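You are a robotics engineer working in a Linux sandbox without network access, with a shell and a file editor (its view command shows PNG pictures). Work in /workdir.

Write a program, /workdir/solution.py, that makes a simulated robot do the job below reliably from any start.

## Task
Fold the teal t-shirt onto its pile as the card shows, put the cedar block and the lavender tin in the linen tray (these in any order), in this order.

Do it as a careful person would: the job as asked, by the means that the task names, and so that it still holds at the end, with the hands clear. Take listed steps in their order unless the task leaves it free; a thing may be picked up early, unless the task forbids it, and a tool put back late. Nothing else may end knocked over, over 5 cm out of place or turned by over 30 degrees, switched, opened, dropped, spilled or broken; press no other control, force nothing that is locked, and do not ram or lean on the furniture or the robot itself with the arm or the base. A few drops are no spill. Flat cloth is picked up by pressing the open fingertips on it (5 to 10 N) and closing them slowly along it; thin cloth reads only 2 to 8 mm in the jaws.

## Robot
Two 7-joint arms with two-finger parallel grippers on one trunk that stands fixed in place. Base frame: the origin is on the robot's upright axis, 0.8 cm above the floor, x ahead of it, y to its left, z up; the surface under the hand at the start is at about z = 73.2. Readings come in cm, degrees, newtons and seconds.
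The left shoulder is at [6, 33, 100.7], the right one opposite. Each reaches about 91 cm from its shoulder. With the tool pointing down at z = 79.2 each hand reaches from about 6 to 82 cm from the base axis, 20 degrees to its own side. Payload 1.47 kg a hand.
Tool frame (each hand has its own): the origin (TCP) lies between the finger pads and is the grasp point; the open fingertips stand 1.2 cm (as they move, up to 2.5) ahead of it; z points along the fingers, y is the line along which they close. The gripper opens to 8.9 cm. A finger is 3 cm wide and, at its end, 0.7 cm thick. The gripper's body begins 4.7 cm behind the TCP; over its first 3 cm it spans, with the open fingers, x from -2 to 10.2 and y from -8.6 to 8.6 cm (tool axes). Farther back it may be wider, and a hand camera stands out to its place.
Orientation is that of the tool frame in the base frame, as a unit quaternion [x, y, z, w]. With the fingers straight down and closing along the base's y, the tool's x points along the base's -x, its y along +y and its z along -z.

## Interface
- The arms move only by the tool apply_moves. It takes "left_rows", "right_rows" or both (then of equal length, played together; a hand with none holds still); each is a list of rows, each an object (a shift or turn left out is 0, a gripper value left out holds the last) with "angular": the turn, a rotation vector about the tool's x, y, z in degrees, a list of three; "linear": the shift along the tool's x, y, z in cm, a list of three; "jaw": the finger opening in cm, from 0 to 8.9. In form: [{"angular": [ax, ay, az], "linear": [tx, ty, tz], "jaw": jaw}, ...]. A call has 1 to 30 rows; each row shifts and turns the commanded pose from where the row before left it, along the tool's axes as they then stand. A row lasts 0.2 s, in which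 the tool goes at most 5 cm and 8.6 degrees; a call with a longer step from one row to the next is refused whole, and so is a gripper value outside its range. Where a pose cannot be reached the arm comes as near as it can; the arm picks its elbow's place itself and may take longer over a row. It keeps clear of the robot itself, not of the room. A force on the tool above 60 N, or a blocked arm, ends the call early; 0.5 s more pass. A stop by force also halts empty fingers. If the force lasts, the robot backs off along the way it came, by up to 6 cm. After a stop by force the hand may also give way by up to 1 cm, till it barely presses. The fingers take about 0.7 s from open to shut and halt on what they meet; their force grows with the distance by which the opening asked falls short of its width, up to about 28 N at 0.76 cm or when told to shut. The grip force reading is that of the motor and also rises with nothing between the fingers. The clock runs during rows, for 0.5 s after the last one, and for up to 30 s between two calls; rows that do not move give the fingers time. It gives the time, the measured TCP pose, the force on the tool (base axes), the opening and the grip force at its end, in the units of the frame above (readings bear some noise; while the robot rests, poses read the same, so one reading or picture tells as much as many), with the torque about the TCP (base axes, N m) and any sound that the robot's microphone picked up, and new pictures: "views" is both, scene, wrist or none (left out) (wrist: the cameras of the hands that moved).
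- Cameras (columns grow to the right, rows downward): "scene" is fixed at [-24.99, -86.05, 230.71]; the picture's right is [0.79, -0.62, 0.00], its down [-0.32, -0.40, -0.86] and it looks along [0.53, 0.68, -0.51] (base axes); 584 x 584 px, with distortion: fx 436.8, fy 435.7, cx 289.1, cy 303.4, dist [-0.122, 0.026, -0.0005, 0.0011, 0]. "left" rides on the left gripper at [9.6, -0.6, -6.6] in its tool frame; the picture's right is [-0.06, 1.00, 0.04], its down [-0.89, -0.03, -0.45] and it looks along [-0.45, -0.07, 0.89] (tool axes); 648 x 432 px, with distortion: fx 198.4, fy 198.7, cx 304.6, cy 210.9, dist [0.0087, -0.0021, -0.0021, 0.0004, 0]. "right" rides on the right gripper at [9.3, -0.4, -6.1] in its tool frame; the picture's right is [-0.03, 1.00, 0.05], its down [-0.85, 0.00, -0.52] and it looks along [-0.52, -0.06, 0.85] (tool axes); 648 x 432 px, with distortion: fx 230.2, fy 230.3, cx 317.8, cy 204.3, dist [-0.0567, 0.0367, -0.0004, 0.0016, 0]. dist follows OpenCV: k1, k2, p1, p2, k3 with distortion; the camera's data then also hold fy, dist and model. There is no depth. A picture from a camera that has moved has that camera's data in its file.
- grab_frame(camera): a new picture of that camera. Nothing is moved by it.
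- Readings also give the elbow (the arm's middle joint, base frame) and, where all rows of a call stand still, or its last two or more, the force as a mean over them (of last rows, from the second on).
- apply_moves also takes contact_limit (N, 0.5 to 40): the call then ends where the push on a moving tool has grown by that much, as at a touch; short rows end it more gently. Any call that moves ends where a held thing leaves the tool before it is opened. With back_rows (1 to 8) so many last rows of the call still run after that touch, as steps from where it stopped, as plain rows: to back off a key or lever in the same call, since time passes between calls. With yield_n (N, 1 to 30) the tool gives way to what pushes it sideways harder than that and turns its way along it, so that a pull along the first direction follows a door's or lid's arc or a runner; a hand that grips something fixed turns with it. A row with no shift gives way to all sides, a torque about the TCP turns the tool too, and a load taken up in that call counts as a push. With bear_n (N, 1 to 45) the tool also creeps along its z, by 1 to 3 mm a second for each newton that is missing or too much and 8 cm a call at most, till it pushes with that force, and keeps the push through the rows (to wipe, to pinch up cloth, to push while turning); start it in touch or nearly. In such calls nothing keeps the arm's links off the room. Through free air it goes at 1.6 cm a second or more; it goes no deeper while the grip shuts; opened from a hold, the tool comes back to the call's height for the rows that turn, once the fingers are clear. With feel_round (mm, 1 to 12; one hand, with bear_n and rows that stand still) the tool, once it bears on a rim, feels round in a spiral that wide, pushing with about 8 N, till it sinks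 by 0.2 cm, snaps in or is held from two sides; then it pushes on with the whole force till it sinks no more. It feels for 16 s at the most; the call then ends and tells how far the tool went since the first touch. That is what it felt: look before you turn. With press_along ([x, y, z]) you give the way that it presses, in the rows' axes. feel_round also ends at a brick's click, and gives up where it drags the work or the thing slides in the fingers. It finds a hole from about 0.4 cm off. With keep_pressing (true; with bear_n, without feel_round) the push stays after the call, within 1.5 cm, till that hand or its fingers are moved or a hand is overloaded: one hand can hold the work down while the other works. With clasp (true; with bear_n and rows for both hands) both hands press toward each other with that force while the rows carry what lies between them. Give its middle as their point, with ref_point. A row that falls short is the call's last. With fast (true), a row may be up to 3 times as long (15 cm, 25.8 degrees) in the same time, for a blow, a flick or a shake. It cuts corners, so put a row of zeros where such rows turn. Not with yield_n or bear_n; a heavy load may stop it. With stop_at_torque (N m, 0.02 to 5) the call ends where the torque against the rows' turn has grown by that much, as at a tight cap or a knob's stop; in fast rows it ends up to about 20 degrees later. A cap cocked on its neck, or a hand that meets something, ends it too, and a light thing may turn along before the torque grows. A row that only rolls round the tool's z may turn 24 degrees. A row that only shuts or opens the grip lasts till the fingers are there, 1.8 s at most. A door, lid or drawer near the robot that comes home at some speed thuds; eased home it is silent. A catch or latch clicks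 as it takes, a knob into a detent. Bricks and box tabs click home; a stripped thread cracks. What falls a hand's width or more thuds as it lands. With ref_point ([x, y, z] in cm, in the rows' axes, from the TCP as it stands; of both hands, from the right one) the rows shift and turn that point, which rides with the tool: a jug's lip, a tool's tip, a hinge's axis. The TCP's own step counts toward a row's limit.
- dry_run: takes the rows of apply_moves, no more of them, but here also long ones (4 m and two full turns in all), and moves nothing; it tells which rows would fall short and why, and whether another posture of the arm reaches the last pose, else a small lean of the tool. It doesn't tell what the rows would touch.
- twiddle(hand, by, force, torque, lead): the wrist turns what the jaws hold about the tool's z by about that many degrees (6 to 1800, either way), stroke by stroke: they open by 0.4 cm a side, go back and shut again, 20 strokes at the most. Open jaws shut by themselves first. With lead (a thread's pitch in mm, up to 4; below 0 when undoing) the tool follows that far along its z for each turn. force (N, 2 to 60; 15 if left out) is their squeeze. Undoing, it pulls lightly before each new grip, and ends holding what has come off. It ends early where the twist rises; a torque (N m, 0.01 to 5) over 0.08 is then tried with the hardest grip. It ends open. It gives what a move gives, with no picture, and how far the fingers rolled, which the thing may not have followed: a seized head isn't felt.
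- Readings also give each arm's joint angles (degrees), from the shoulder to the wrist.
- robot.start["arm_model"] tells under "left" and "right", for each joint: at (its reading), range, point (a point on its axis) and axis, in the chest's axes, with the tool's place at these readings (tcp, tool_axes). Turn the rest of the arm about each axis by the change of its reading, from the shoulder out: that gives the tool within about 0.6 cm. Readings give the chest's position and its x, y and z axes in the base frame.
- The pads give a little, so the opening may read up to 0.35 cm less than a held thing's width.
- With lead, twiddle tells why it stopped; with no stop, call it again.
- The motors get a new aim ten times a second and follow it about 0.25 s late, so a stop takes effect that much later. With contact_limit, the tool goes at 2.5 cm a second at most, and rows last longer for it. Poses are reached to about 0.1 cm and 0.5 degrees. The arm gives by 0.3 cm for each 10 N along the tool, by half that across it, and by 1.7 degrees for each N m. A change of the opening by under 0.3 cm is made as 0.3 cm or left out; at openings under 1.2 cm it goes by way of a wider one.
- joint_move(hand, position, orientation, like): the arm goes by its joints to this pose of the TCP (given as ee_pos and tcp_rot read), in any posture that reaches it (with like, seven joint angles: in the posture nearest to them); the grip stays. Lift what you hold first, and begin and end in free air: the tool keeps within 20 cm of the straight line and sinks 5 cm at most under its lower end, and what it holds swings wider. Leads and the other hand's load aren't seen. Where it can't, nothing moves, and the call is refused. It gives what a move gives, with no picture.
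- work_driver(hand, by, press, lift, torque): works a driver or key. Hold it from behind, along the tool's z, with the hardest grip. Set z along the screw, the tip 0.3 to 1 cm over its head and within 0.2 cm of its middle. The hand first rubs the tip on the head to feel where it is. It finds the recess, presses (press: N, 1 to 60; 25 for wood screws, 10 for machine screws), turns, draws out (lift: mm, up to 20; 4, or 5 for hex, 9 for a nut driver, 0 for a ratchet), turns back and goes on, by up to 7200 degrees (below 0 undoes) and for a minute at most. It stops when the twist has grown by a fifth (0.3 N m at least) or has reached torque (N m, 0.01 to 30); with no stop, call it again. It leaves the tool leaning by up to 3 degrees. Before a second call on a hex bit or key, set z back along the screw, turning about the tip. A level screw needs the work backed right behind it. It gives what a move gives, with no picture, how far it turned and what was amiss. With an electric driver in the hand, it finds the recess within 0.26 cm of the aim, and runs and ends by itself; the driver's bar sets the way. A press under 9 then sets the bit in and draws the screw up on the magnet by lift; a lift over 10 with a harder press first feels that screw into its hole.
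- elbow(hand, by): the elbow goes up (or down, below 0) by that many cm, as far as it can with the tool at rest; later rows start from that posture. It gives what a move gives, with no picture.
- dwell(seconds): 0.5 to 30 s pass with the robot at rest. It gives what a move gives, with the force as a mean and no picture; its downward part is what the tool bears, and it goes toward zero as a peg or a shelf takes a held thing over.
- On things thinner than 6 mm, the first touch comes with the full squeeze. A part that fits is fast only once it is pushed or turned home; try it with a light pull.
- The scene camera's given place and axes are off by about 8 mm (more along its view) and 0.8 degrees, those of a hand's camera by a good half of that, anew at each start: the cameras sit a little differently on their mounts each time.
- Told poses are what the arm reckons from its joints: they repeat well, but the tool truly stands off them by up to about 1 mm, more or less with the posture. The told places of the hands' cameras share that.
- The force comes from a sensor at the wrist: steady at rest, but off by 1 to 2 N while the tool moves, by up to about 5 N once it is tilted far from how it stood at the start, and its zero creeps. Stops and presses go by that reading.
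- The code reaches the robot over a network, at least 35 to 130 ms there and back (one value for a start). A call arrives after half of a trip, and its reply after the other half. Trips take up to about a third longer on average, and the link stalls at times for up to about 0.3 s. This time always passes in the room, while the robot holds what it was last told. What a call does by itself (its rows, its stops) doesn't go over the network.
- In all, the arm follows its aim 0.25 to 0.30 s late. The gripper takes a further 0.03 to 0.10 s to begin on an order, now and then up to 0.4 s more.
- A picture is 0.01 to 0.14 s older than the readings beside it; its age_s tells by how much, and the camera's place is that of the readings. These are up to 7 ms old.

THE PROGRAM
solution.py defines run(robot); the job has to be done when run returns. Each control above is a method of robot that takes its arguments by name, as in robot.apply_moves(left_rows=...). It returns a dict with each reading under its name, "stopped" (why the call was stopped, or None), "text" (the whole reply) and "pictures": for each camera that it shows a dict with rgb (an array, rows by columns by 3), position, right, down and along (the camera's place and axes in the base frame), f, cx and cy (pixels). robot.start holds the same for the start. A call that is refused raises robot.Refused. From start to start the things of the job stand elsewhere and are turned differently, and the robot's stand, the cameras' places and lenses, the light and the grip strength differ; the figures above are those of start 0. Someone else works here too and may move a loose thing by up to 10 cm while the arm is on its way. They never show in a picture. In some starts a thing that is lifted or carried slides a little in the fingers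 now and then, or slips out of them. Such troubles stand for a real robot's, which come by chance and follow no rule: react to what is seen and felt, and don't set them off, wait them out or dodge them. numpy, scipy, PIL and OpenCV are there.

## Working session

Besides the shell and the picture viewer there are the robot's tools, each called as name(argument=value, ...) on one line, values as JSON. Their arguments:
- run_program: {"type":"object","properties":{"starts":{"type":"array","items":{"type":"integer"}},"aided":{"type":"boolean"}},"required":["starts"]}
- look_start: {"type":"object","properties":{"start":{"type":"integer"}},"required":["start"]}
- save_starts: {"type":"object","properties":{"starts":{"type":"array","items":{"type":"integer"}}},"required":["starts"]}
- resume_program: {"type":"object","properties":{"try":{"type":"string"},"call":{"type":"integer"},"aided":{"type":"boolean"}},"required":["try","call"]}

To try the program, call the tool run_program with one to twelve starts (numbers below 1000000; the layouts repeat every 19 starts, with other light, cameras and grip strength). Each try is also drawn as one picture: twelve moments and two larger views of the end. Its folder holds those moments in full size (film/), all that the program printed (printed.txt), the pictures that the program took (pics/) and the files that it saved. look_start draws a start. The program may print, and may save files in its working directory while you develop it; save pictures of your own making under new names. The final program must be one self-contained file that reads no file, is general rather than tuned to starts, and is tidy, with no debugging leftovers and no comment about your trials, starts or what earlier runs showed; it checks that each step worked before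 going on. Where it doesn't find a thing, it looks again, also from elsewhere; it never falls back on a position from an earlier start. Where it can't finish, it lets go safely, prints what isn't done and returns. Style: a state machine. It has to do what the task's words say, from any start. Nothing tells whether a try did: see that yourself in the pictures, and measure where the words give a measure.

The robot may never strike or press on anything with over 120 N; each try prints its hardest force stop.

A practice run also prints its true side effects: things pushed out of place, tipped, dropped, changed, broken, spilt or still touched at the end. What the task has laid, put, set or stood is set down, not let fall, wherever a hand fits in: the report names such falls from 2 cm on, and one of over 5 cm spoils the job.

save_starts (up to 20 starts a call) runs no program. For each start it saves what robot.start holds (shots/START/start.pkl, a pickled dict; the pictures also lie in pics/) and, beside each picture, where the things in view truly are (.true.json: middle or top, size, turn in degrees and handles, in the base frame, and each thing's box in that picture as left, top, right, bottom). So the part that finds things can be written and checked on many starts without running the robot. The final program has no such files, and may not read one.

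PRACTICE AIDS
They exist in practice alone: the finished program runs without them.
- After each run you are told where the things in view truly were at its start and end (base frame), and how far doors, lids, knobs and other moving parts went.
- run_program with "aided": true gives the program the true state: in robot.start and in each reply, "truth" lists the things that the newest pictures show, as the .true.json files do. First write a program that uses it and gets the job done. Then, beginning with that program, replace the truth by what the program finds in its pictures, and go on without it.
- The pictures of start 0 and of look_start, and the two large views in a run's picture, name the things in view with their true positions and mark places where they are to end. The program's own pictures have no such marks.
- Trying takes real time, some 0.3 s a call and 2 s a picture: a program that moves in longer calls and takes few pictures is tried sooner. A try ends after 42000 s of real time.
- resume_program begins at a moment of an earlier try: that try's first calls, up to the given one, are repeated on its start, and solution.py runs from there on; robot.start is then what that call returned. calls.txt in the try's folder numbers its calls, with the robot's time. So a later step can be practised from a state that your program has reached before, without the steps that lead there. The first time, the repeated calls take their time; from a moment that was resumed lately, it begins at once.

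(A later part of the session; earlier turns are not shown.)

```bash
cd /workdir; python3 -c "
import pickle,json
for i in range(19):
    t=json.load(open(f'shots/{i}/pics/000_scene.true.json'))
    for o in t['things']:
        if 'teal' in o['name']: print(i,o)
"
mkdir -p view; python3 -c "
import cv2,numpy as np
for name,rng in [('a',range(0,6)),('b',range(6,12)),('c',range(12,18))]:
    ims=[cv2.imread(f'shots/{i}/pics/000_scene.png') for i in rng]
    cv2.imwrite(f'view/scenes_{name}.png',np.vstack([np.hstack(ims[:3]),np.hstack(ims[3:])]))
"
```

```text
0 {'name': 'teal baby t-shirt', 'centre': [76.3, 33.1, 76.2], 'corners': [[68.0, 33.0, 75.3], [79.7, 24.3, 73.3], [85.8, 34.3, 73.7], [71.6, 39.6, 73.6]], 'top_z': 82.8, 'own_corners': [[79.0, 34.5, 73.3], [81.6, 28.3, 73.3], [79.8, 25.3, 73.2], [70.8, 38.8, 73.4]], 'lies_open': 0.23, 'neck': [77.6, 30.4, 76.9], 'box': [279, 399, 316, 426]}
1 {'name': 'teal baby t-shirt', 'centre': [79.9, 12.0, 78.3], 'corners': [[71.4, 8.0, 75.7], [84.4, 2.2, 76.4], [88.7, 17.1, 76.9], [72.4, 17.9, 76.9]], 'top_z': 86.2, 'own_corners': [[84.9, 15.4, 75.1], [81.4, 14.1, 75.1], [71.9, 17.4, 75.6], [82.8, 2.7, 75.1]], 'lies_open': 0.24, 'neck': [71.4, 8.0, 75.7], 'box': [172, 236, 221, 283]}
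2 {'name': 'teal baby t-shirt', 'centre': [80.7, 21.4, 76.8], 'corners': [[71.2, 20.8, 74.3], [84.9, 14.6, 74.2], [89.0, 21.0, 75.9], [77.9, 30.4, 73.9]], 'top_z': 83.4, 'own_corners': [[78.0, 20.3, 73.9], [75.8, 26.6, 73.9], [77.7, 29.4, 73.8], [85.8, 15.3, 74.0]], 'lies_open': 0.22, 'neck': [79.6, 24.2, 77.5], 'box': [282, 401, 321, 435]}
3 {'name': 'teal baby t-shirt', 'centre': [76.5, 38.1, 76.9], 'corners': [[68.6, 33.3, 74.2], [82.1, 28.8, 75.0], [84.8, 44.1, 75.5], [68.5, 43.2, 75.4]], 'top_z': 84.8, 'own_corners': [[81.2, 42.0, 73.7], [77.9, 40.4, 73.7], [68.1, 42.7, 74.1], [80.5, 29.2, 73.6]], 'lies_open': 0.24, 'neck': [68.6, 33.3, 74.2], 'box': [273, 343, 310, 373]}
4 {'name': 'teal baby t-shirt', 'centre': [75.8, 33.4, 76.6], 'corners': [[66.4, 31.6, 74.1], [80.8, 27.2, 74.0], [84.0, 34.0, 75.8], [71.8, 42.0, 73.7]], 'top_z': 83.3, 'own_corners': [[73.2, 31.9, 73.7], [70.2, 37.9, 73.7], [71.7, 41.0, 73.7], [81.6, 28.0, 73.8]], 'lies_open': 0.22, 'neck': [74.3, 36.0, 77.3], 'box': [278, 405, 324, 438]}
5 {'name': 'teal baby t-shirt', 'centre': [77.7, 35.9, 77.5], 'corners': [[69.8, 29.5, 76.1], [86.0, 31.1, 76.0], [85.5, 41.1, 74.8], [71.8, 44.9, 75.6]], 'top_z': 85.4, 'own_corners': [[73.3, 31.7, 74.3], [76.5, 33.6, 74.3], [86.4, 31.7, 74.7], [73.4, 44.6, 74.2]], 'lies_open': 0.24, 'neck': [85.5, 41.1, 74.8], 'box': [284, 364, 316, 386]}
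6 {'name': 'teal baby t-shirt', 'centre': [76.7, 42.0, 76.1], 'corners': [[68.5, 41.2, 75.3], [80.9, 33.5, 73.2], [86.1, 44.0, 73.7], [71.6, 48.1, 73.5]], 'top_z': 82.8, 'own_corners': [[79.3, 43.6, 73.3], [82.4, 37.6, 73.3], [80.9, 34.5, 73.2], [70.8, 47.2, 73.3]], 'lies_open': 0.23, 'neck': [78.3, 39.4, 76.9], 'box': [295, 364, 316, 388]}
7 {'name': 'teal baby t-shirt', 'centre': [77.9, 19.0, 77.6], 'corners': [[70.6, 15.5, 76.1], [80.1, 9.4, 76.0], [86.8, 25.9, 75.2], [83.0, 29.0, 74.9]], 'top_z': 85.0, 'own_corners': [[81.3, 23.5, 74.9], [83.2, 15.4, 74.9], [80.1, 9.4, 76.0], [72.0, 16.1, 74.9]], 'lies_open': 0.24, 'neck': [74.6, 14.1, 80.5], 'box': [274, 378, 310, 407]}
8 {'name': 'teal baby t-shirt', 'centre': [79.0, 21.6, 75.9], 'corners': [[69.0, 27.6, 74.3], [70.3, 14.1, 73.9], [88.6, 19.4, 74.6], [80.0, 30.8, 74.1]], 'top_z': 80.9, 'own_corners': [[74.1, 19.9, 73.6], [70.0, 27.6, 73.7], [73.6, 29.9, 74.2], [84.9, 17.8, 73.6]], 'lies_open': 0.28, 'neck': [79.4, 25.3, 76.1], 'box': [301, 395, 350, 424]}
9 {'name': 'teal baby t-shirt', 'centre': [80.6, 20.5, 77.5], 'corners': [[71.0, 20.0, 75.1], [84.7, 13.7, 74.9], [88.8, 20.1, 76.7], [77.8, 29.5, 74.6]], 'top_z': 84.2, 'own_corners': [[77.8, 19.4, 74.7], [75.6, 25.7, 74.7], [77.6, 28.5, 74.6], [85.6, 14.4, 74.7]], 'lies_open': 0.22, 'neck': [79.5, 23.3, 78.3], 'box': [319, 376, 339, 400]}
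10 {'name': 'teal baby t-shirt', 'centre': [82.3, 19.7, 76.1], 'corners': [[72.7, 19.9, 73.6], [85.9, 12.7, 73.5], [90.5, 18.7, 75.2], [80.1, 28.9, 73.2]], 'top_z': 82.7, 'own_corners': [[79.4, 18.8, 73.2], [77.7, 25.3, 73.2], [79.8, 28.0, 73.1], [86.9, 13.3, 73.3]], 'lies_open': 0.22, 'neck': [81.3, 22.6, 76.8], 'box': [282, 360, 309, 386]}
11 {'name': 'teal baby t-shirt', 'centre': [69.1, -11.4, 74.5], 'corners': [[49.4, -22.5, 74.7], [75.3, -33.3, 74.5], [80.4, 8.2, 74.5], [52.7, 4.2, 74.4]], 'top_z': 75.1, 'own_corners': [[52.7, 4.2, 74.4], [49.4, -22.5, 74.7], [75.3, -33.3, 74.5], [80.4, 8.2, 74.5]], 'lies_open': 1.0, 'neck': [85.1, -13.4, 74.4], 'box': [247, 363, 333, 431]}
12 {'name': 'teal baby t-shirt', 'centre': [73.3, 41.5, 76.6], 'corners': [[65.5, 36.4, 74.0], [79.2, 32.3, 74.7], [81.4, 47.7, 75.2], [65.1, 46.3, 75.2]], 'top_z': 84.5, 'own_corners': [[77.9, 45.5, 73.4], [74.6, 43.7, 73.4], [64.7, 45.7, 73.9], [77.5, 32.7, 73.4]], 'lies_open': 0.24, 'neck': [65.5, 36.4, 74.0]}
13 {'name': 'teal baby t-shirt', 'centre': [83.6, 19.7, 77.1], 'corners': [[75.7, 17.7, 78.6], [88.3, 10.4, 75.5], [91.9, 25.9, 75.2], [79.0, 29.0, 75.0]], 'top_z': 81.9, 'own_corners': [[88.4, 20.1, 74.6], [89.2, 27.7, 74.8], [90.8, 26.8, 74.6], [88.3, 10.4, 75.5]], 'lies_open': 0.23, 'neck': [82.3, 24.0, 77.1], 'box': [235, 281, 280, 311]}
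14 {'name': 'teal baby t-shirt', 'centre': [76.3, 17.4, 77.9], 'corners': [[68.1, 12.8, 75.2], [81.5, 7.8, 76.0], [84.8, 23.0, 76.4], [68.4, 22.7, 76.4]], 'top_z': 85.7, 'own_corners': [[81.1, 21.1, 74.6], [77.7, 19.5, 74.6], [68.0, 22.2, 75.1], [79.9, 8.3, 74.6]], 'lies_open': 0.24, 'neck': [68.1, 12.8, 75.2], 'box': [276, 360, 310, 392]}
15 {'name': 'teal baby t-shirt', 'centre': [77.0, 37.9, 77.6], 'corners': [[69.2, 32.8, 75.0], [82.9, 28.8, 75.7], [85.1, 44.2, 76.2], [68.8, 42.7, 76.2]], 'top_z': 85.5, 'own_corners': [[81.5, 42.0, 74.4], [78.3, 40.2, 74.4], [68.4, 42.2, 74.9], [81.2, 29.1, 74.4]], 'lies_open': 0.24, 'neck': [69.2, 32.8, 75.0], 'box': [302, 373, 341, 406]}
16 {'name': 'teal baby t-shirt', 'centre': [74.2, 29.0, 76.5], 'corners': [[66.5, 23.6, 73.9], [80.3, 20.0, 74.6], [82.0, 35.5, 75.1], [65.8, 33.6, 75.1]], 'top_z': 84.4, 'own_corners': [[78.6, 33.2, 73.3], [75.4, 31.3, 73.3], [65.4, 33.0, 73.8], [78.6, 20.3, 73.3]], 'lies_open': 0.24, 'neck': [66.5, 23.6, 73.9], 'box': [272, 388, 316, 425]}
17 {'name': 'teal baby t-shirt', 'centre': [76.2, 25.9, 78.0], 'corners': [[68.0, 25.8, 77.1], [79.6, 17.0, 75.1], [85.8, 27.0, 75.5], [71.7, 32.4, 75.4]], 'top_z': 84.7, 'own_corners': [[78.9, 27.2, 75.1], [81.5, 21.0, 75.1], [79.7, 18.0, 75.1], [70.8, 31.7, 75.2]], 'lies_open': 0.23, 'neck': [77.5, 23.1, 78.7], 'box': [248, 342, 283, 368]}
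18 {'name': 'teal baby t-shirt', 'centre': [76.1, 25.4, 76.5], 'corners': [[66.8, 23.8, 75.2], [70.8, 19.1, 74.4], [86.9, 21.2, 75.5], [83.6, 34.3, 75.0]], 'top_z': 81.0, 'own_corners': [[82.0, 28.3, 75.2], [86.2, 20.5, 74.5], [84.1, 18.9, 75.3], [72.0, 29.1, 74.4]], 'lies_open': 0.27, 'neck': [76.9, 22.6, 77.2], 'box': [167, 245, 223, 295]}
```

View /workdir/view/scenes_a.png

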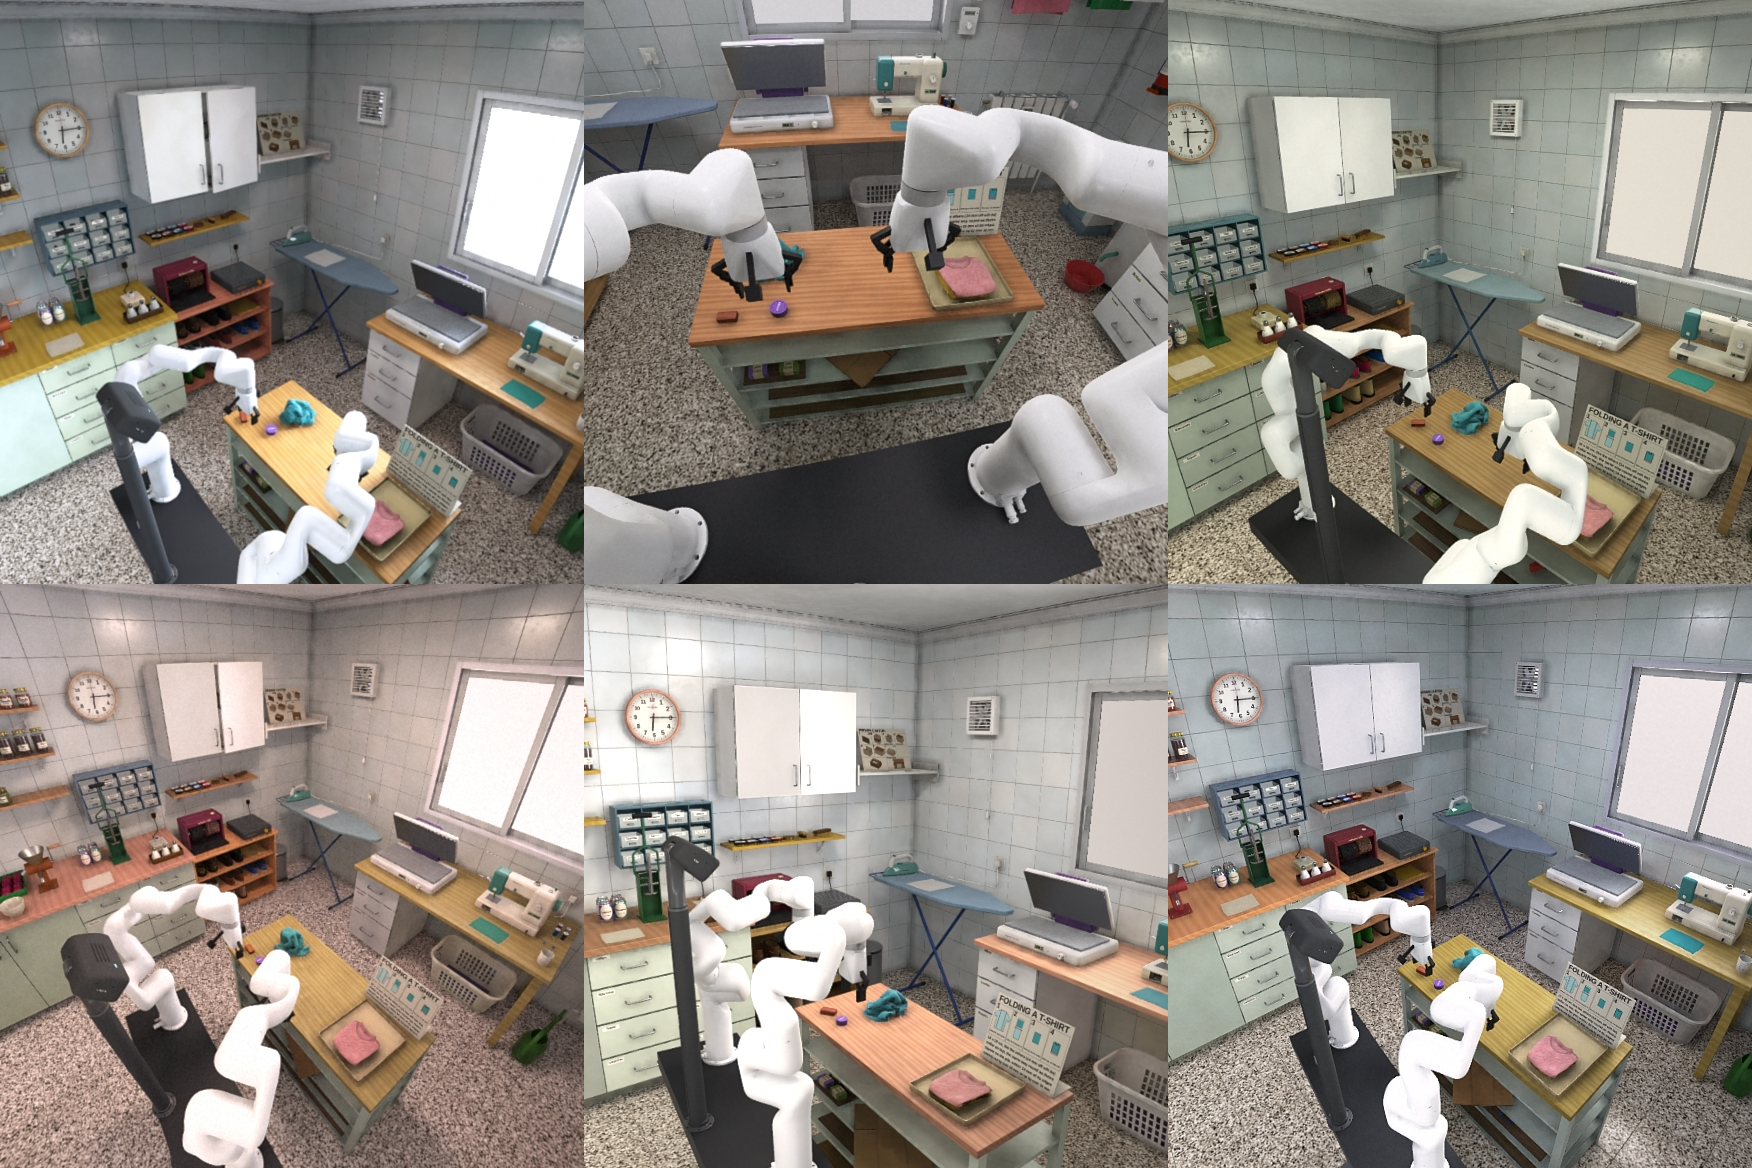

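look_start(start=11)

```text
time_s: 0.0
left_ee_pos: [44.66, 12.11, 100.74]
left_tcp_rot: [0.0, 1.0, 0.0, 0.0]
left_force: [0.0, 0.0, 0.0]
left_wrist_torque: [0.0, 0.0, 0.0]
left_finger_gap: 8.88
left_grasp_force: 0.1
left_joint angles: [43.6, -7.3, -14.4, 118.0, -1.9, 69.1, -150.0]
left_elbow: [7.8, 33.0, 130.41]
right_ee_pos: [38.73, -25.31, 106.7]
right_tcp_rot: [-0.001, 1.0, 0.0, 0.0]
right_force: [0.0, 0.0, 0.0]
right_wrist_torque: [0.0, 0.0, 0.0]
right_finger_gap: 8.88
right_grasp_force: 0.1
right_joint angles: [63.2, -37.0, -36.0, 125.8, -20.8, 85.8, -145.4]
right_elbow: [2.39, -47.08, 126.68]
chest position: [-0.0, -0.01, 100.7]
chest axes: [[1.0, 0.0004, 0.0], [-0.0004, 1.0, 0.0], [0.0, 0.0, 1.0]]
pictures: runs/002_start11/pics/000_scene.png, runs/002_start11/pics/000_right.png, runs/002_start11/pics/000_left.png
```

View /workdir/runs/002_start11/pics/000_scene.png

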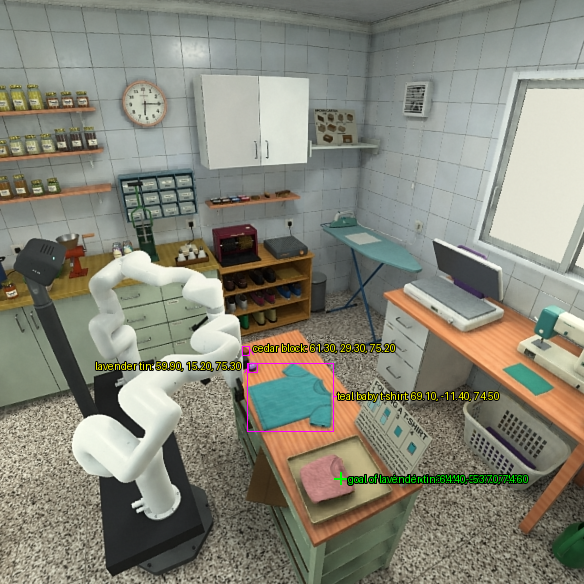

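```bash
cd /workdir; python3 -c "
import cv2,numpy as np
a=cv2.imread('shots/11/pics/000_right.png'); b=cv2.imread('shots/11/pics/000_left.png')
cv2.imwrite('view/s11.png',cv2.resize(np.vstack([a[::-1,::-1],b[::-1,::-1]]),None,fx=2,fy=2,interpolation=cv2.INTER_CUBIC))
"
```

```text
(no output)
```

View /workdir/view/s11.png

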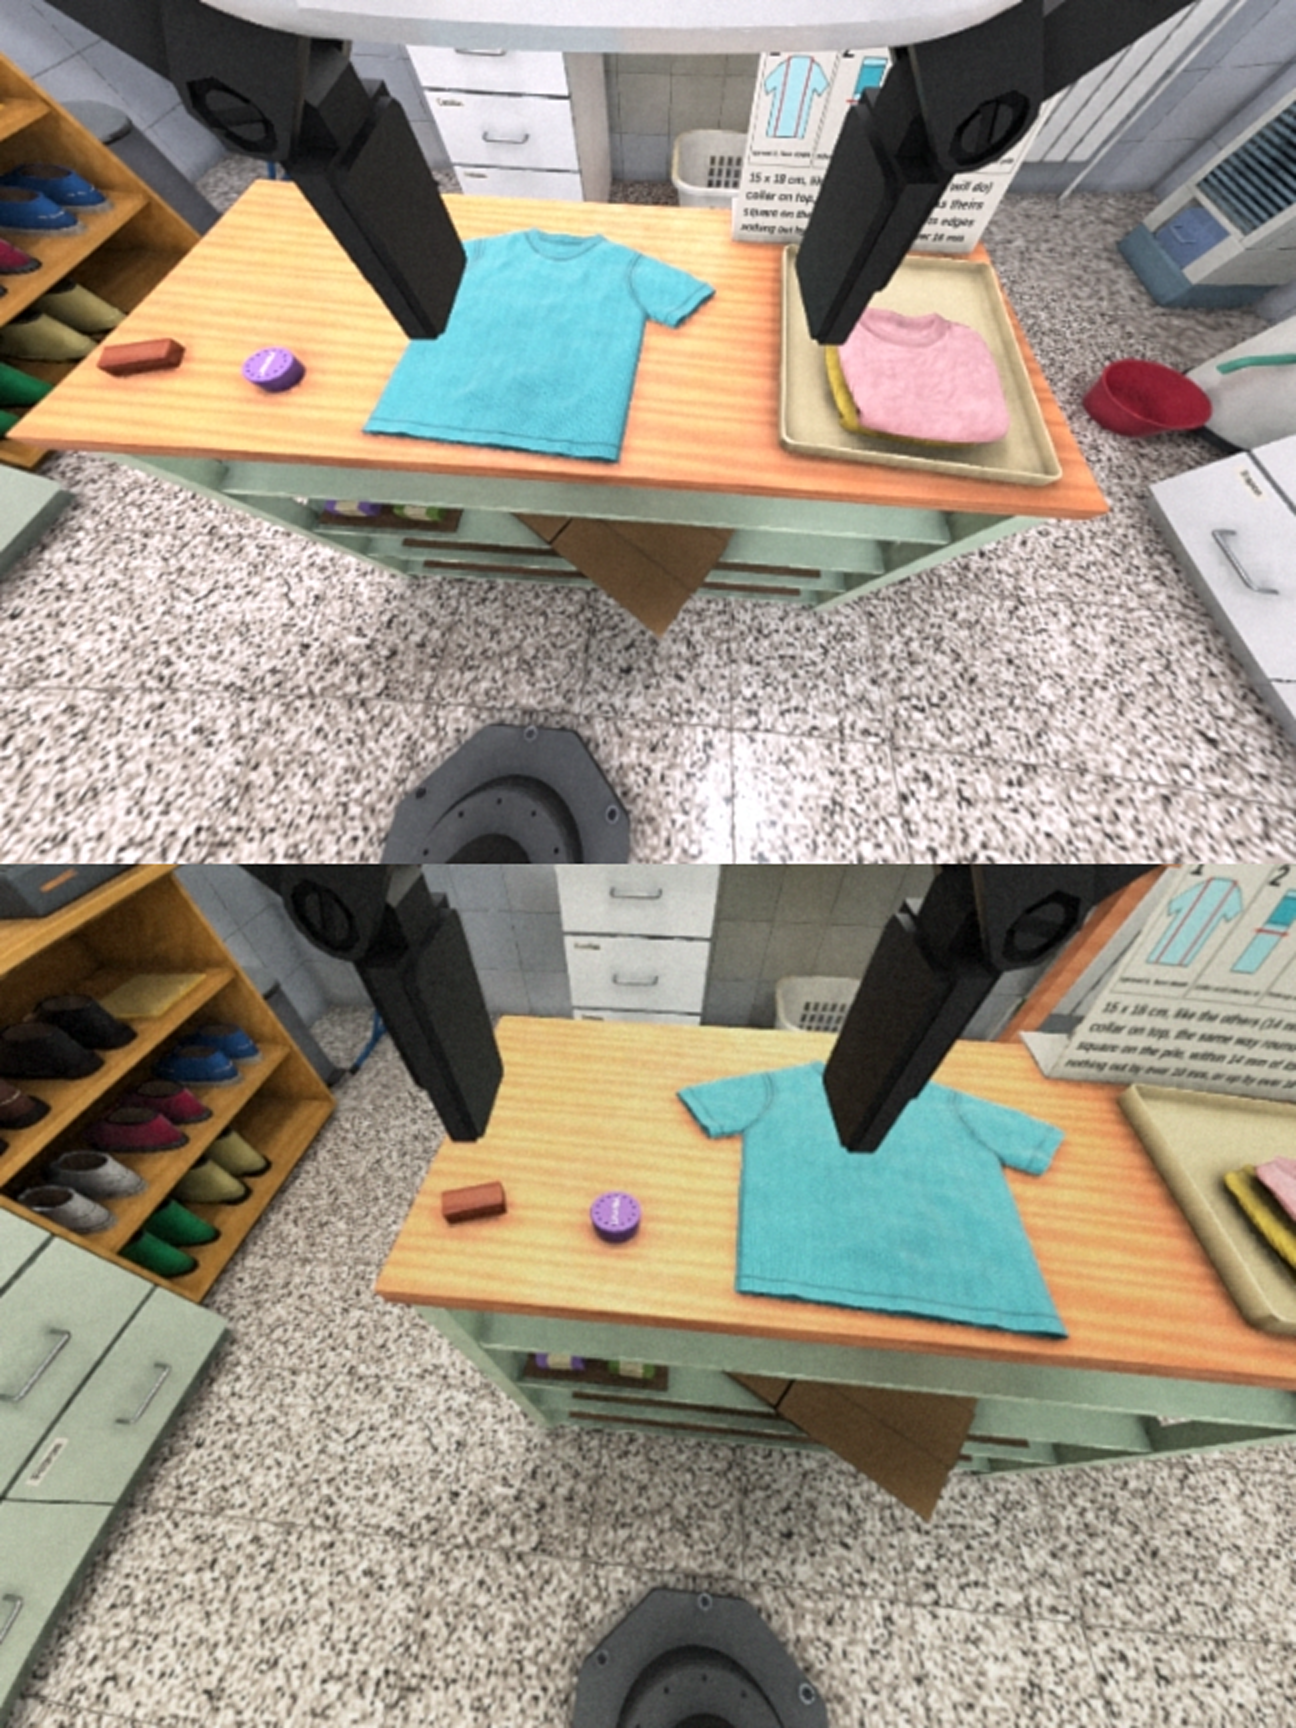

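```bash
mkdir -p /workdir/dev && cd /workdir/dev && cat > base.py <<'EOF'
import numpy as np, cv2, time, pickle, os
from scipy.spatial.transform import Rotation as Rot, Slerp

DOWN = np.array([[-1.,0,0],[0,1,0],[0,0,-1]])
def ori(yaw=0., pitch=0., roll=0.):
    """fingers down, turned by yaw about z; pitch>0 tips the fingers forward (away from camera side)."""
    return (Rot.from_euler('z',yaw,degrees=True)*Rot.from_euler('y',-pitch,degrees=True)*Rot.from_euler('x',roll,degrees=True)).as_matrix()@DOWN

class Bot:
    def __init__(s, robot):
        s.r=robot; s.last=robot.start; s.n=0
    def pose(s,h):
        return np.array(s.last[h+'_ee_pos'],float), Rot.from_quat(s.last[h+'_tcp_rot']).as_matrix()
    def rows(s,p,R,poses):
        out=[]
        for q,Q,j in poses:
            row={'linear':(R.T@(q-p)).tolist(),'angular':Rot.from_matrix(R.T@Q).as_rotvec(degrees=True).tolist()}
            if j is not None: row['jaw']=float(j)
            out.append(row); p,R=q,Q
        return out
    def play(s,paths,**kw):
        n=len(next(iter(paths.values())))
        for i in range(0,n,30):
            a={h+'_rows':s.rows(*s.pose(h),P[i:i+30]) for h,P in paths.items()}
            s.last=s.r.apply_moves(**a,**kw)
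            if s.last['stopped']: print('STOP',s.last['stopped']); break
        return s.last
    def go(s,step=4.5,turn=8.,**t):
        kw={k:t.pop(k) for k in list(t) if k not in('left','right')}
        n=1
        T={}
        for h,v in t.items():
            p,R=s.pose(h); v=list(v)+[None]*3
            q=p if v[0] is None else np.array(v[0],float); Q=R if v[1] is None else v[1]
            rv=Rot.from_matrix(R.T@Q).as_rotvec()
            n=max(n,int(np.ceil(np.linalg.norm(q-p)/step)),int(np.ceil(np.degrees(np.linalg.norm(rv))/turn)))
            T[h]=(p,R,q,rv,v[2])
        return s.play({h:[(p+(q-p)*k/n,R@Rot.from_rotvec(rv*k/n).as_matrix(),j) for k in range(1,n+1)] for h,(p,R,q,rv,j) in T.items()},**kw)
    def pic(s,c,tag=None):
        r=s.r.grab_frame(camera=c); p=r['pictures'][c]
        if 'truth' in r: s.truth=r['truth']
        if tag: pickle.dump((p,r.get('truth'),{k:v for k,v in s.last.items() if k not in('pictures','arm_model')}),open(f'{tag}.pkl','wb'))
        return p
    def show(s,tag=''):
        L=s.last
        print(tag,'t',L['time_s'],*[f"| {h[0]} {L[h+'_ee_pos']} F{L[h+'_force']} gap {L[h+'_finger_gap']} g {L[h+'_grasp_force']}" for h in('left','right')])
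EOF
cat > e1.py <<'EOF'
def run(robot):
    b=Bot(robot)
    print(os.getcwd(), [m for m in dir(robot) if not m.startswith('_')])
    t=time.time()
    r=b.go(right=([72,-31.7,93],ori(0,45)),left=([60,28,110],ori(0,-15)))
    print(time.time()-t, r['text'], r.keys())
    t=time.time();b.pic('right','card1');print(time.time()-t)
    b.pic('left','l1')
    print(b.truth)
    r=b.go(right=([78,-31.7,101],ori(0,60)))
    b.pic('right','card2')
    r=b.go(right=([82,-37,95],ori(0,55)))
    b.pic('right','card3')
    r=b.go(right=([82,-26,95],ori(0,55)))
    b.pic('right','card4')
    r=b.go(right=([72,-31.7,98],ori(0,-25)),left=([76,33,92],ori(0,-15)))
    print(r['text'])
    b.pic('right','pile');b.pic('left','heap')
EOF
cat base.py e1.py > ../solution.py
```

```text
(no output)
```

run_program(starts=[0], aided=true)

```text
start 0: the program ran to its end; ended at 10 s after 12 calls; force stops 0; side effects: none; picture: runs/003_start0/film.png
truly, at the start (base frame, cm): teal baby t-shirt middle [76.3, 33.1, 76.2], its own corners (two of the hem, then the upper outer ends) [[79.0, 34.5, 73.3], [81.6, 28.3, 73.3], [79.8, 25.3, 73.2], [70.8, 38.8, 73.4]], the middle of its top edge [77.6, 30.4, 76.9], 23% lying open; cedar block middle [55.1, 48.0, 74.2], turned -113.0 degrees; linen tray top [68.2, -31.5, 73.6], turned -89.0 degrees; lavender tin middle [60.8, 32.9, 74.3], turned -24.0 degrees; folded baby t-shirt middle [63.5, -32.1, 76.6], turned -88.0 degrees; folded baby t-shirt middle [64.0, -31.5, 74.6], turned -91.0 degrees; linen tray middle [68.2, -31.5, 74.3], turned -89.0 degrees; folding card middle [92.1, -31.7, 84.8], turned -88.0 degrees
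truly, at the end (base frame, cm): teal baby t-shirt middle [76.3, 33.1, 76.2], its own corners (two of the hem, then the upper outer ends) [[79.0, 34.5, 73.3], [81.6, 28.3, 73.3], [79.8, 25.3, 73.2], [70.8, 38.8, 73.4]], the middle of its top edge [77.6, 30.4, 76.9], 23% lying open; cedar block middle [55.1, 48.0, 74.2], turned -113.0 degrees; linen tray top [68.2, -31.5, 73.6], turned -89.0 degrees; lavender tin middle [60.8, 32.9, 74.3], turned -24.0 degrees; folding card middle [92.1, -31.7, 84.8], turned -88.0 degrees; folded baby t-shirt middle [63.5, -32.1, 76.6], turned -88.0 degrees; linen tray middle [68.2, -31.5, 74.3], turned -89.0 degrees; folded baby t-shirt middle [64.0, -31.5, 74.6], turned -91.0 degrees
rce', 'right_wrist_torque', 'right_finger_gap', 'right_grasp_force', 'right_joint angles', 'right_elbow', "left joints allow a turn about the tool's z of", "right joints allow a turn about the tool's z of", 'chest position', 'chest axes', 'truth', 'pictures'])
1.0407359600067139
[{'name': 'teal baby t-shirt', 'centre': [76.3, 33.1, 76.2], 'corners': [[68.0, 33.0, 75.3], [79.7, 24.3, 73.3], [85.8, 34.3, 73.7], [71.6, 39.6, 73.6]], 'top_z': 82.8, 'own_corners': [[79.0, 34.5, 73.3], [81.6, 28.3, 73.3], [79.8, 25.3, 73.2], [70.8, 38.8, 73.4]], 'lies_open': 0.23, 'neck': [77.6, 30.4, 76.9]}, {'name': 'cedar block', 'centre': [55.1, 48.0, 74.2], 'size': [5.9, 3.2, 2.0], 'yaw': -113.0, 'tilt': 0, 'foot_top_z': [73.1, 75.2]}, {'name': 'linen tray', 'top': [68.2, -31.5, 73.6], 'size': [22.8, 30.3], 'yaw': -89.0}, {'name': 'lavender tin', 'centre': [60.8, 32.9, 74.3], 'size': [5.2, 5.1, 2.3], 'yaw': -24.0, 'tilt': 0, 'foot_top_z': [73.1, 75.4]}, {'name': 'folded baby t-shirt', 'centre': [63.5, -32.1, 76.6], 'size': [16.3, 17.8, 2.0], 'yaw': -88.0, 'tilt': 0, 'foot_top_z':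 [75.6, 77.6]}, {'name': 'linen tray', 'centre': [68.2, -31.5, 74.3], 'size': [23.3, 30.9, 2.4], 'yaw': -89.0, 'tilt': 0, 'foot_top_z': [73.1, 75.5]}, {'name': 'folded baby t-shirt', 'centre': [64.0, -31.5, 74.6], 'size': [16.3, 17.8, 2.0], 'yaw': -91.0, 'tilt': 0, 'foot_top_z': [73.6, 75.6]}, {'name': 'folding card', 'centre': [92.1, -31.7, 84.8], 'size': [32.0, 10.2, 23.3], 'yaw': -88.0, 'tilt': 0, 'foot_top_z': [73.1, 96.5]}]
time_s: 9.2
left_ee_pos: [64.36, 29.39, 104.96]
left_tcp_rot: [-0.001, 0.992, 0.0, -0.128]
left_force: [-0.7, 0.0, 0.2]
left_wrist_torque: [0.0, -0.11, -0.03]
left_finger_gap: 8.88
left_grasp_force: 0.1
left_joint angles: [172.6, -57.0, -122.1, 21.9, -45.3, 124.2, -165.9]
left_elbow: [32.48, 31.98, 114.3]
left hand out of reach, approached as far as the arm can: row 3 (row 3: joint 1 at its end (1 is at the shoulder); short by 0.6 cm and 0.0 degrees)
right_ee_pos: [79.0, -27.65, 95.96]
right_tcp_rot: [-0.001, 0.964, 0.001, 0.267]
right_force: [-0.4, 0.6, 0.0]
right_wrist_torque: [-0.05, -0.05, -0.03]
right_finger_gap: 8.88
right_grasp_force: 0.1
right_joint angles: [-32.8, 45.3, 53.4, 82.1, -54.7, 43.9, -146.0]
right_elbow: [27.57, -41.9, 119.1]
left joints allow a turn about the tool's z of: [0.0, -340.0]
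right joints allow a turn about the tool's z of: [360.0, -30.0]
chest position: [0.0, 0.01, 100.69]
chest axes: [[1.0, -0.0001, 0.0], [0.0001, 1.0, 0.0], [0.0, 0.0, 1.0]]
```

```bash
cd /workdir; ls -R runs/003_start0; cat runs/003_start0/calls.txt | cut -c1-250; head -c 3000 runs/003_start0/printed.txt; python3 -c "
import cv2,numpy as np,glob
f=sorted(glob.glob('runs/003_start0/pics/*.png'));print(f)
f=[x for x in f if '000_' not in x]
ims=[cv2.imread(x)[::-1,::-1] for x in f][:6]
cv2.imwrite('view/a.png',np.vstack([np.hstack(ims[:2]),np.hstack(ims[2:4]),np.hstack(ims[4:6])]))
"
```

```text
runs/003_start0:
calls.txt
card1.pkl
card2.pkl
card3.pkl
card4.pkl
film
film.png
heap.pkl
l1.pkl
pics
pile.pkl
printed.txt
solution.py

runs/003_start0/film:
00_0s.png
01_0s.png
02_0s.png
03_5s.png
04_5s.png
05_5s.png
06_5s.png
07_5s.png
08_5s.png
09_10s.png
10_10s.png
11_10s.png

runs/003_start0/pics:
000_left.json
000_left.png
000_right.json
000_right.png
000_scene.json
000_scene.png
002_right.json
002_right.png
003_left.json
003_left.png
005_right.json
005_right.png
008_right.json
008_right.png
010_right.json
010_right.png
012_right.json
012_right.png
013_left.json
013_left.png
1 2.1 s apply_moves
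2 2.3 s grab_frame
3 2.4 s grab_frame
4 3.9 s apply_moves
5 4.1 s grab_frame
6 5.4 s apply_moves
7 5.6 s grab_frame
8 7.6 s apply_moves
9 7.8 s grab_frame
10 9.2 s apply_moves
11 9.3 s grab_frame
12 9.4 s grab_frame
/workdir/runs/003_start0 ['Refused', 'start']
1.4199285507202148 time_s: 2.1
left_ee_pos: [60.04, 27.96, 110.04]
left_tcp_rot: [0.0, 0.991, 0.001, -0.131]
left_force: [-0.2, -0.2, 0.2]
left_wrist_torque: [0.02, -0.05, -0.04]
left_finger_gap: 8.88
left_grasp_force: 0.1
left_joint angles: [160.5, -47.0, -113.0, 40.6, -39.4, 123.5, -157.3]
left_elbow: [29.1, 36.1, 119.2]
right_ee_pos: [72.03, -31.74, 93.01]
right_tcp_rot: [0.0, 0.923, 0.0, 0.384]
right_force: [0.0, 0.2, -0.1]
right_wrist_torque: [-0.03, -0.01, -0.02]
right_finger_gap: 8.88
right_grasp_force: 0.0
right_joint angles: [-42.5, 29.1, 42.6, 110.0, -81.4, 10.9, -115.1]
right_elbow: [21.39, -42.31, 124.4]
left joints allow a turn about the tool's z of: [20.0, -340.0]
right joints allow a turn about the tool's z of: [360.0, -60.0]
chest position: [0.0, 0.01, 100.69]
chest axes: [[1.0, -0.0001, 0.0], [0.0001, 1.0, 0.0], [0.0, 0.0, 1.0]] dict_keys(['stopped', 'text', 'time_s', 'left_ee_pos', 'left_tcp_rot', 'left_force', 'left_wrist_torque', 'left_finger_gap', 'left_grasp_force', 'left_joint angles', 'left_elbow', 'right_ee_pos', 'right_tcp_rot', 'right_force', 'right_wrist_torque', 'right_finger_gap', 'right_grasp_force', 'right_joint angles', 'right_elbow', "left joints allow a turn about the tool's z of", "right joints allow a turn about the tool's z of", 'chest position', 'chest axes', 'truth', 'pictures'])
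1.0407359600067139
[{'name': 'teal baby t-shirt', 'centre': [76.3, 33.1, 76.2], 'corners': [[68.0, 33.0, 75.3], [79.7, 24.3, 73.3], [85.8, 34.3, 73.7], [71.6, 39.6, 73.6]], 'top_z': 82.8, 'own_corners': [[79.0, 34.5, 73.3], [81.6, 28.3, 73.3], [79.8, 25.3, 73.2], [70.8, 38.8, 73.4]], 'lies_open': 0.23, 'neck': [77.6, 30.4, 76.9]}, {'name': 'cedar block', 'centre': [55.1, 48.0, 74.2], 'size': [5.9, 3.2, 2.0], 'yaw': -113.0, 'tilt': 0, 'foot_top_z': [73.1, 75.2]}, {'name': 'linen tray', 'top': [68.2, -31.5, 73.6], 'size': [22.8, 30.3], 'yaw': -89.0}, {'name': 'lavender tin', 'centre': [60.8, 32.9, 74.3], 'size': [5.2, 5.1, 2.3], 'yaw': -24.0, 'tilt': 0, 'foot_top_z': [73.1, 75.4]}, {'name': 'folded baby t-shirt', 'centre': [63.5, -32.1, 76.6], 'size': [16.3, 17.8, 2.0], 'yaw': -88.0, 'tilt': 0, 'foot_top_z': [75.6, 77.6]}, {'name': 'linen tray', 'centre': [68.2, -31.5, 74.3], 'size': [23.3, 30.9, 2.4], 'yaw': -89.0, 'tilt': 0, 'foot_top_z': [73.1, 75.5]}, {'name': 'folded baby t-shirt', 'centre': [64.0, -31.5, 74.6], 'size': [16.3, 17.8, 2.0], 'yaw': -91.0, 'tilt': 0, 'foot_top_z': [73.6, 75.6]}, {'name': 'folding card', 'centre': [92.1, -31.7, 84.8], 'size': [32.0, 10.2, 23.3], 'yaw': -88.0, 'tilt': 0, 'foot_top_z': [73.1, 96.5]}]
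time_s: 9.2
left_ee_pos: [64.36, 29.39, 104.96]
left_tcp_rot: [-0.001, 0.992, 0.0, -0.128]
left_force: [-0.7, 0.0, 0.2]
left_wrist_torque: [0.0, -0.11, -0.03]
left_finger_gap: 8.88
left_grasp_force: 0.1
left_joint angles: [172.6, -57.0, -122.1, 21.9, -45.3, 124.2, -165.9]
left_elbow: [32.48, 31.98, 114.3]
left hand out of reach, approached as far as the arm can['runs/003_start0/pics/000_left.png', 'runs/003_start0/pics/000_right.png', 'runs/003_start0/pics/000_scene.png', 'runs/003_start0/pics/002_right.png', 'runs/003_start0/pics/003_left.png', 'runs/003_start0/pics/005_right.png', 'runs/003_start0/pics/008_right.png', 'runs/003_start0/pics/010_right.png', 'runs/003_start0/pics/012_right.png', 'runs/003_start0/pics/013_left.png']
```

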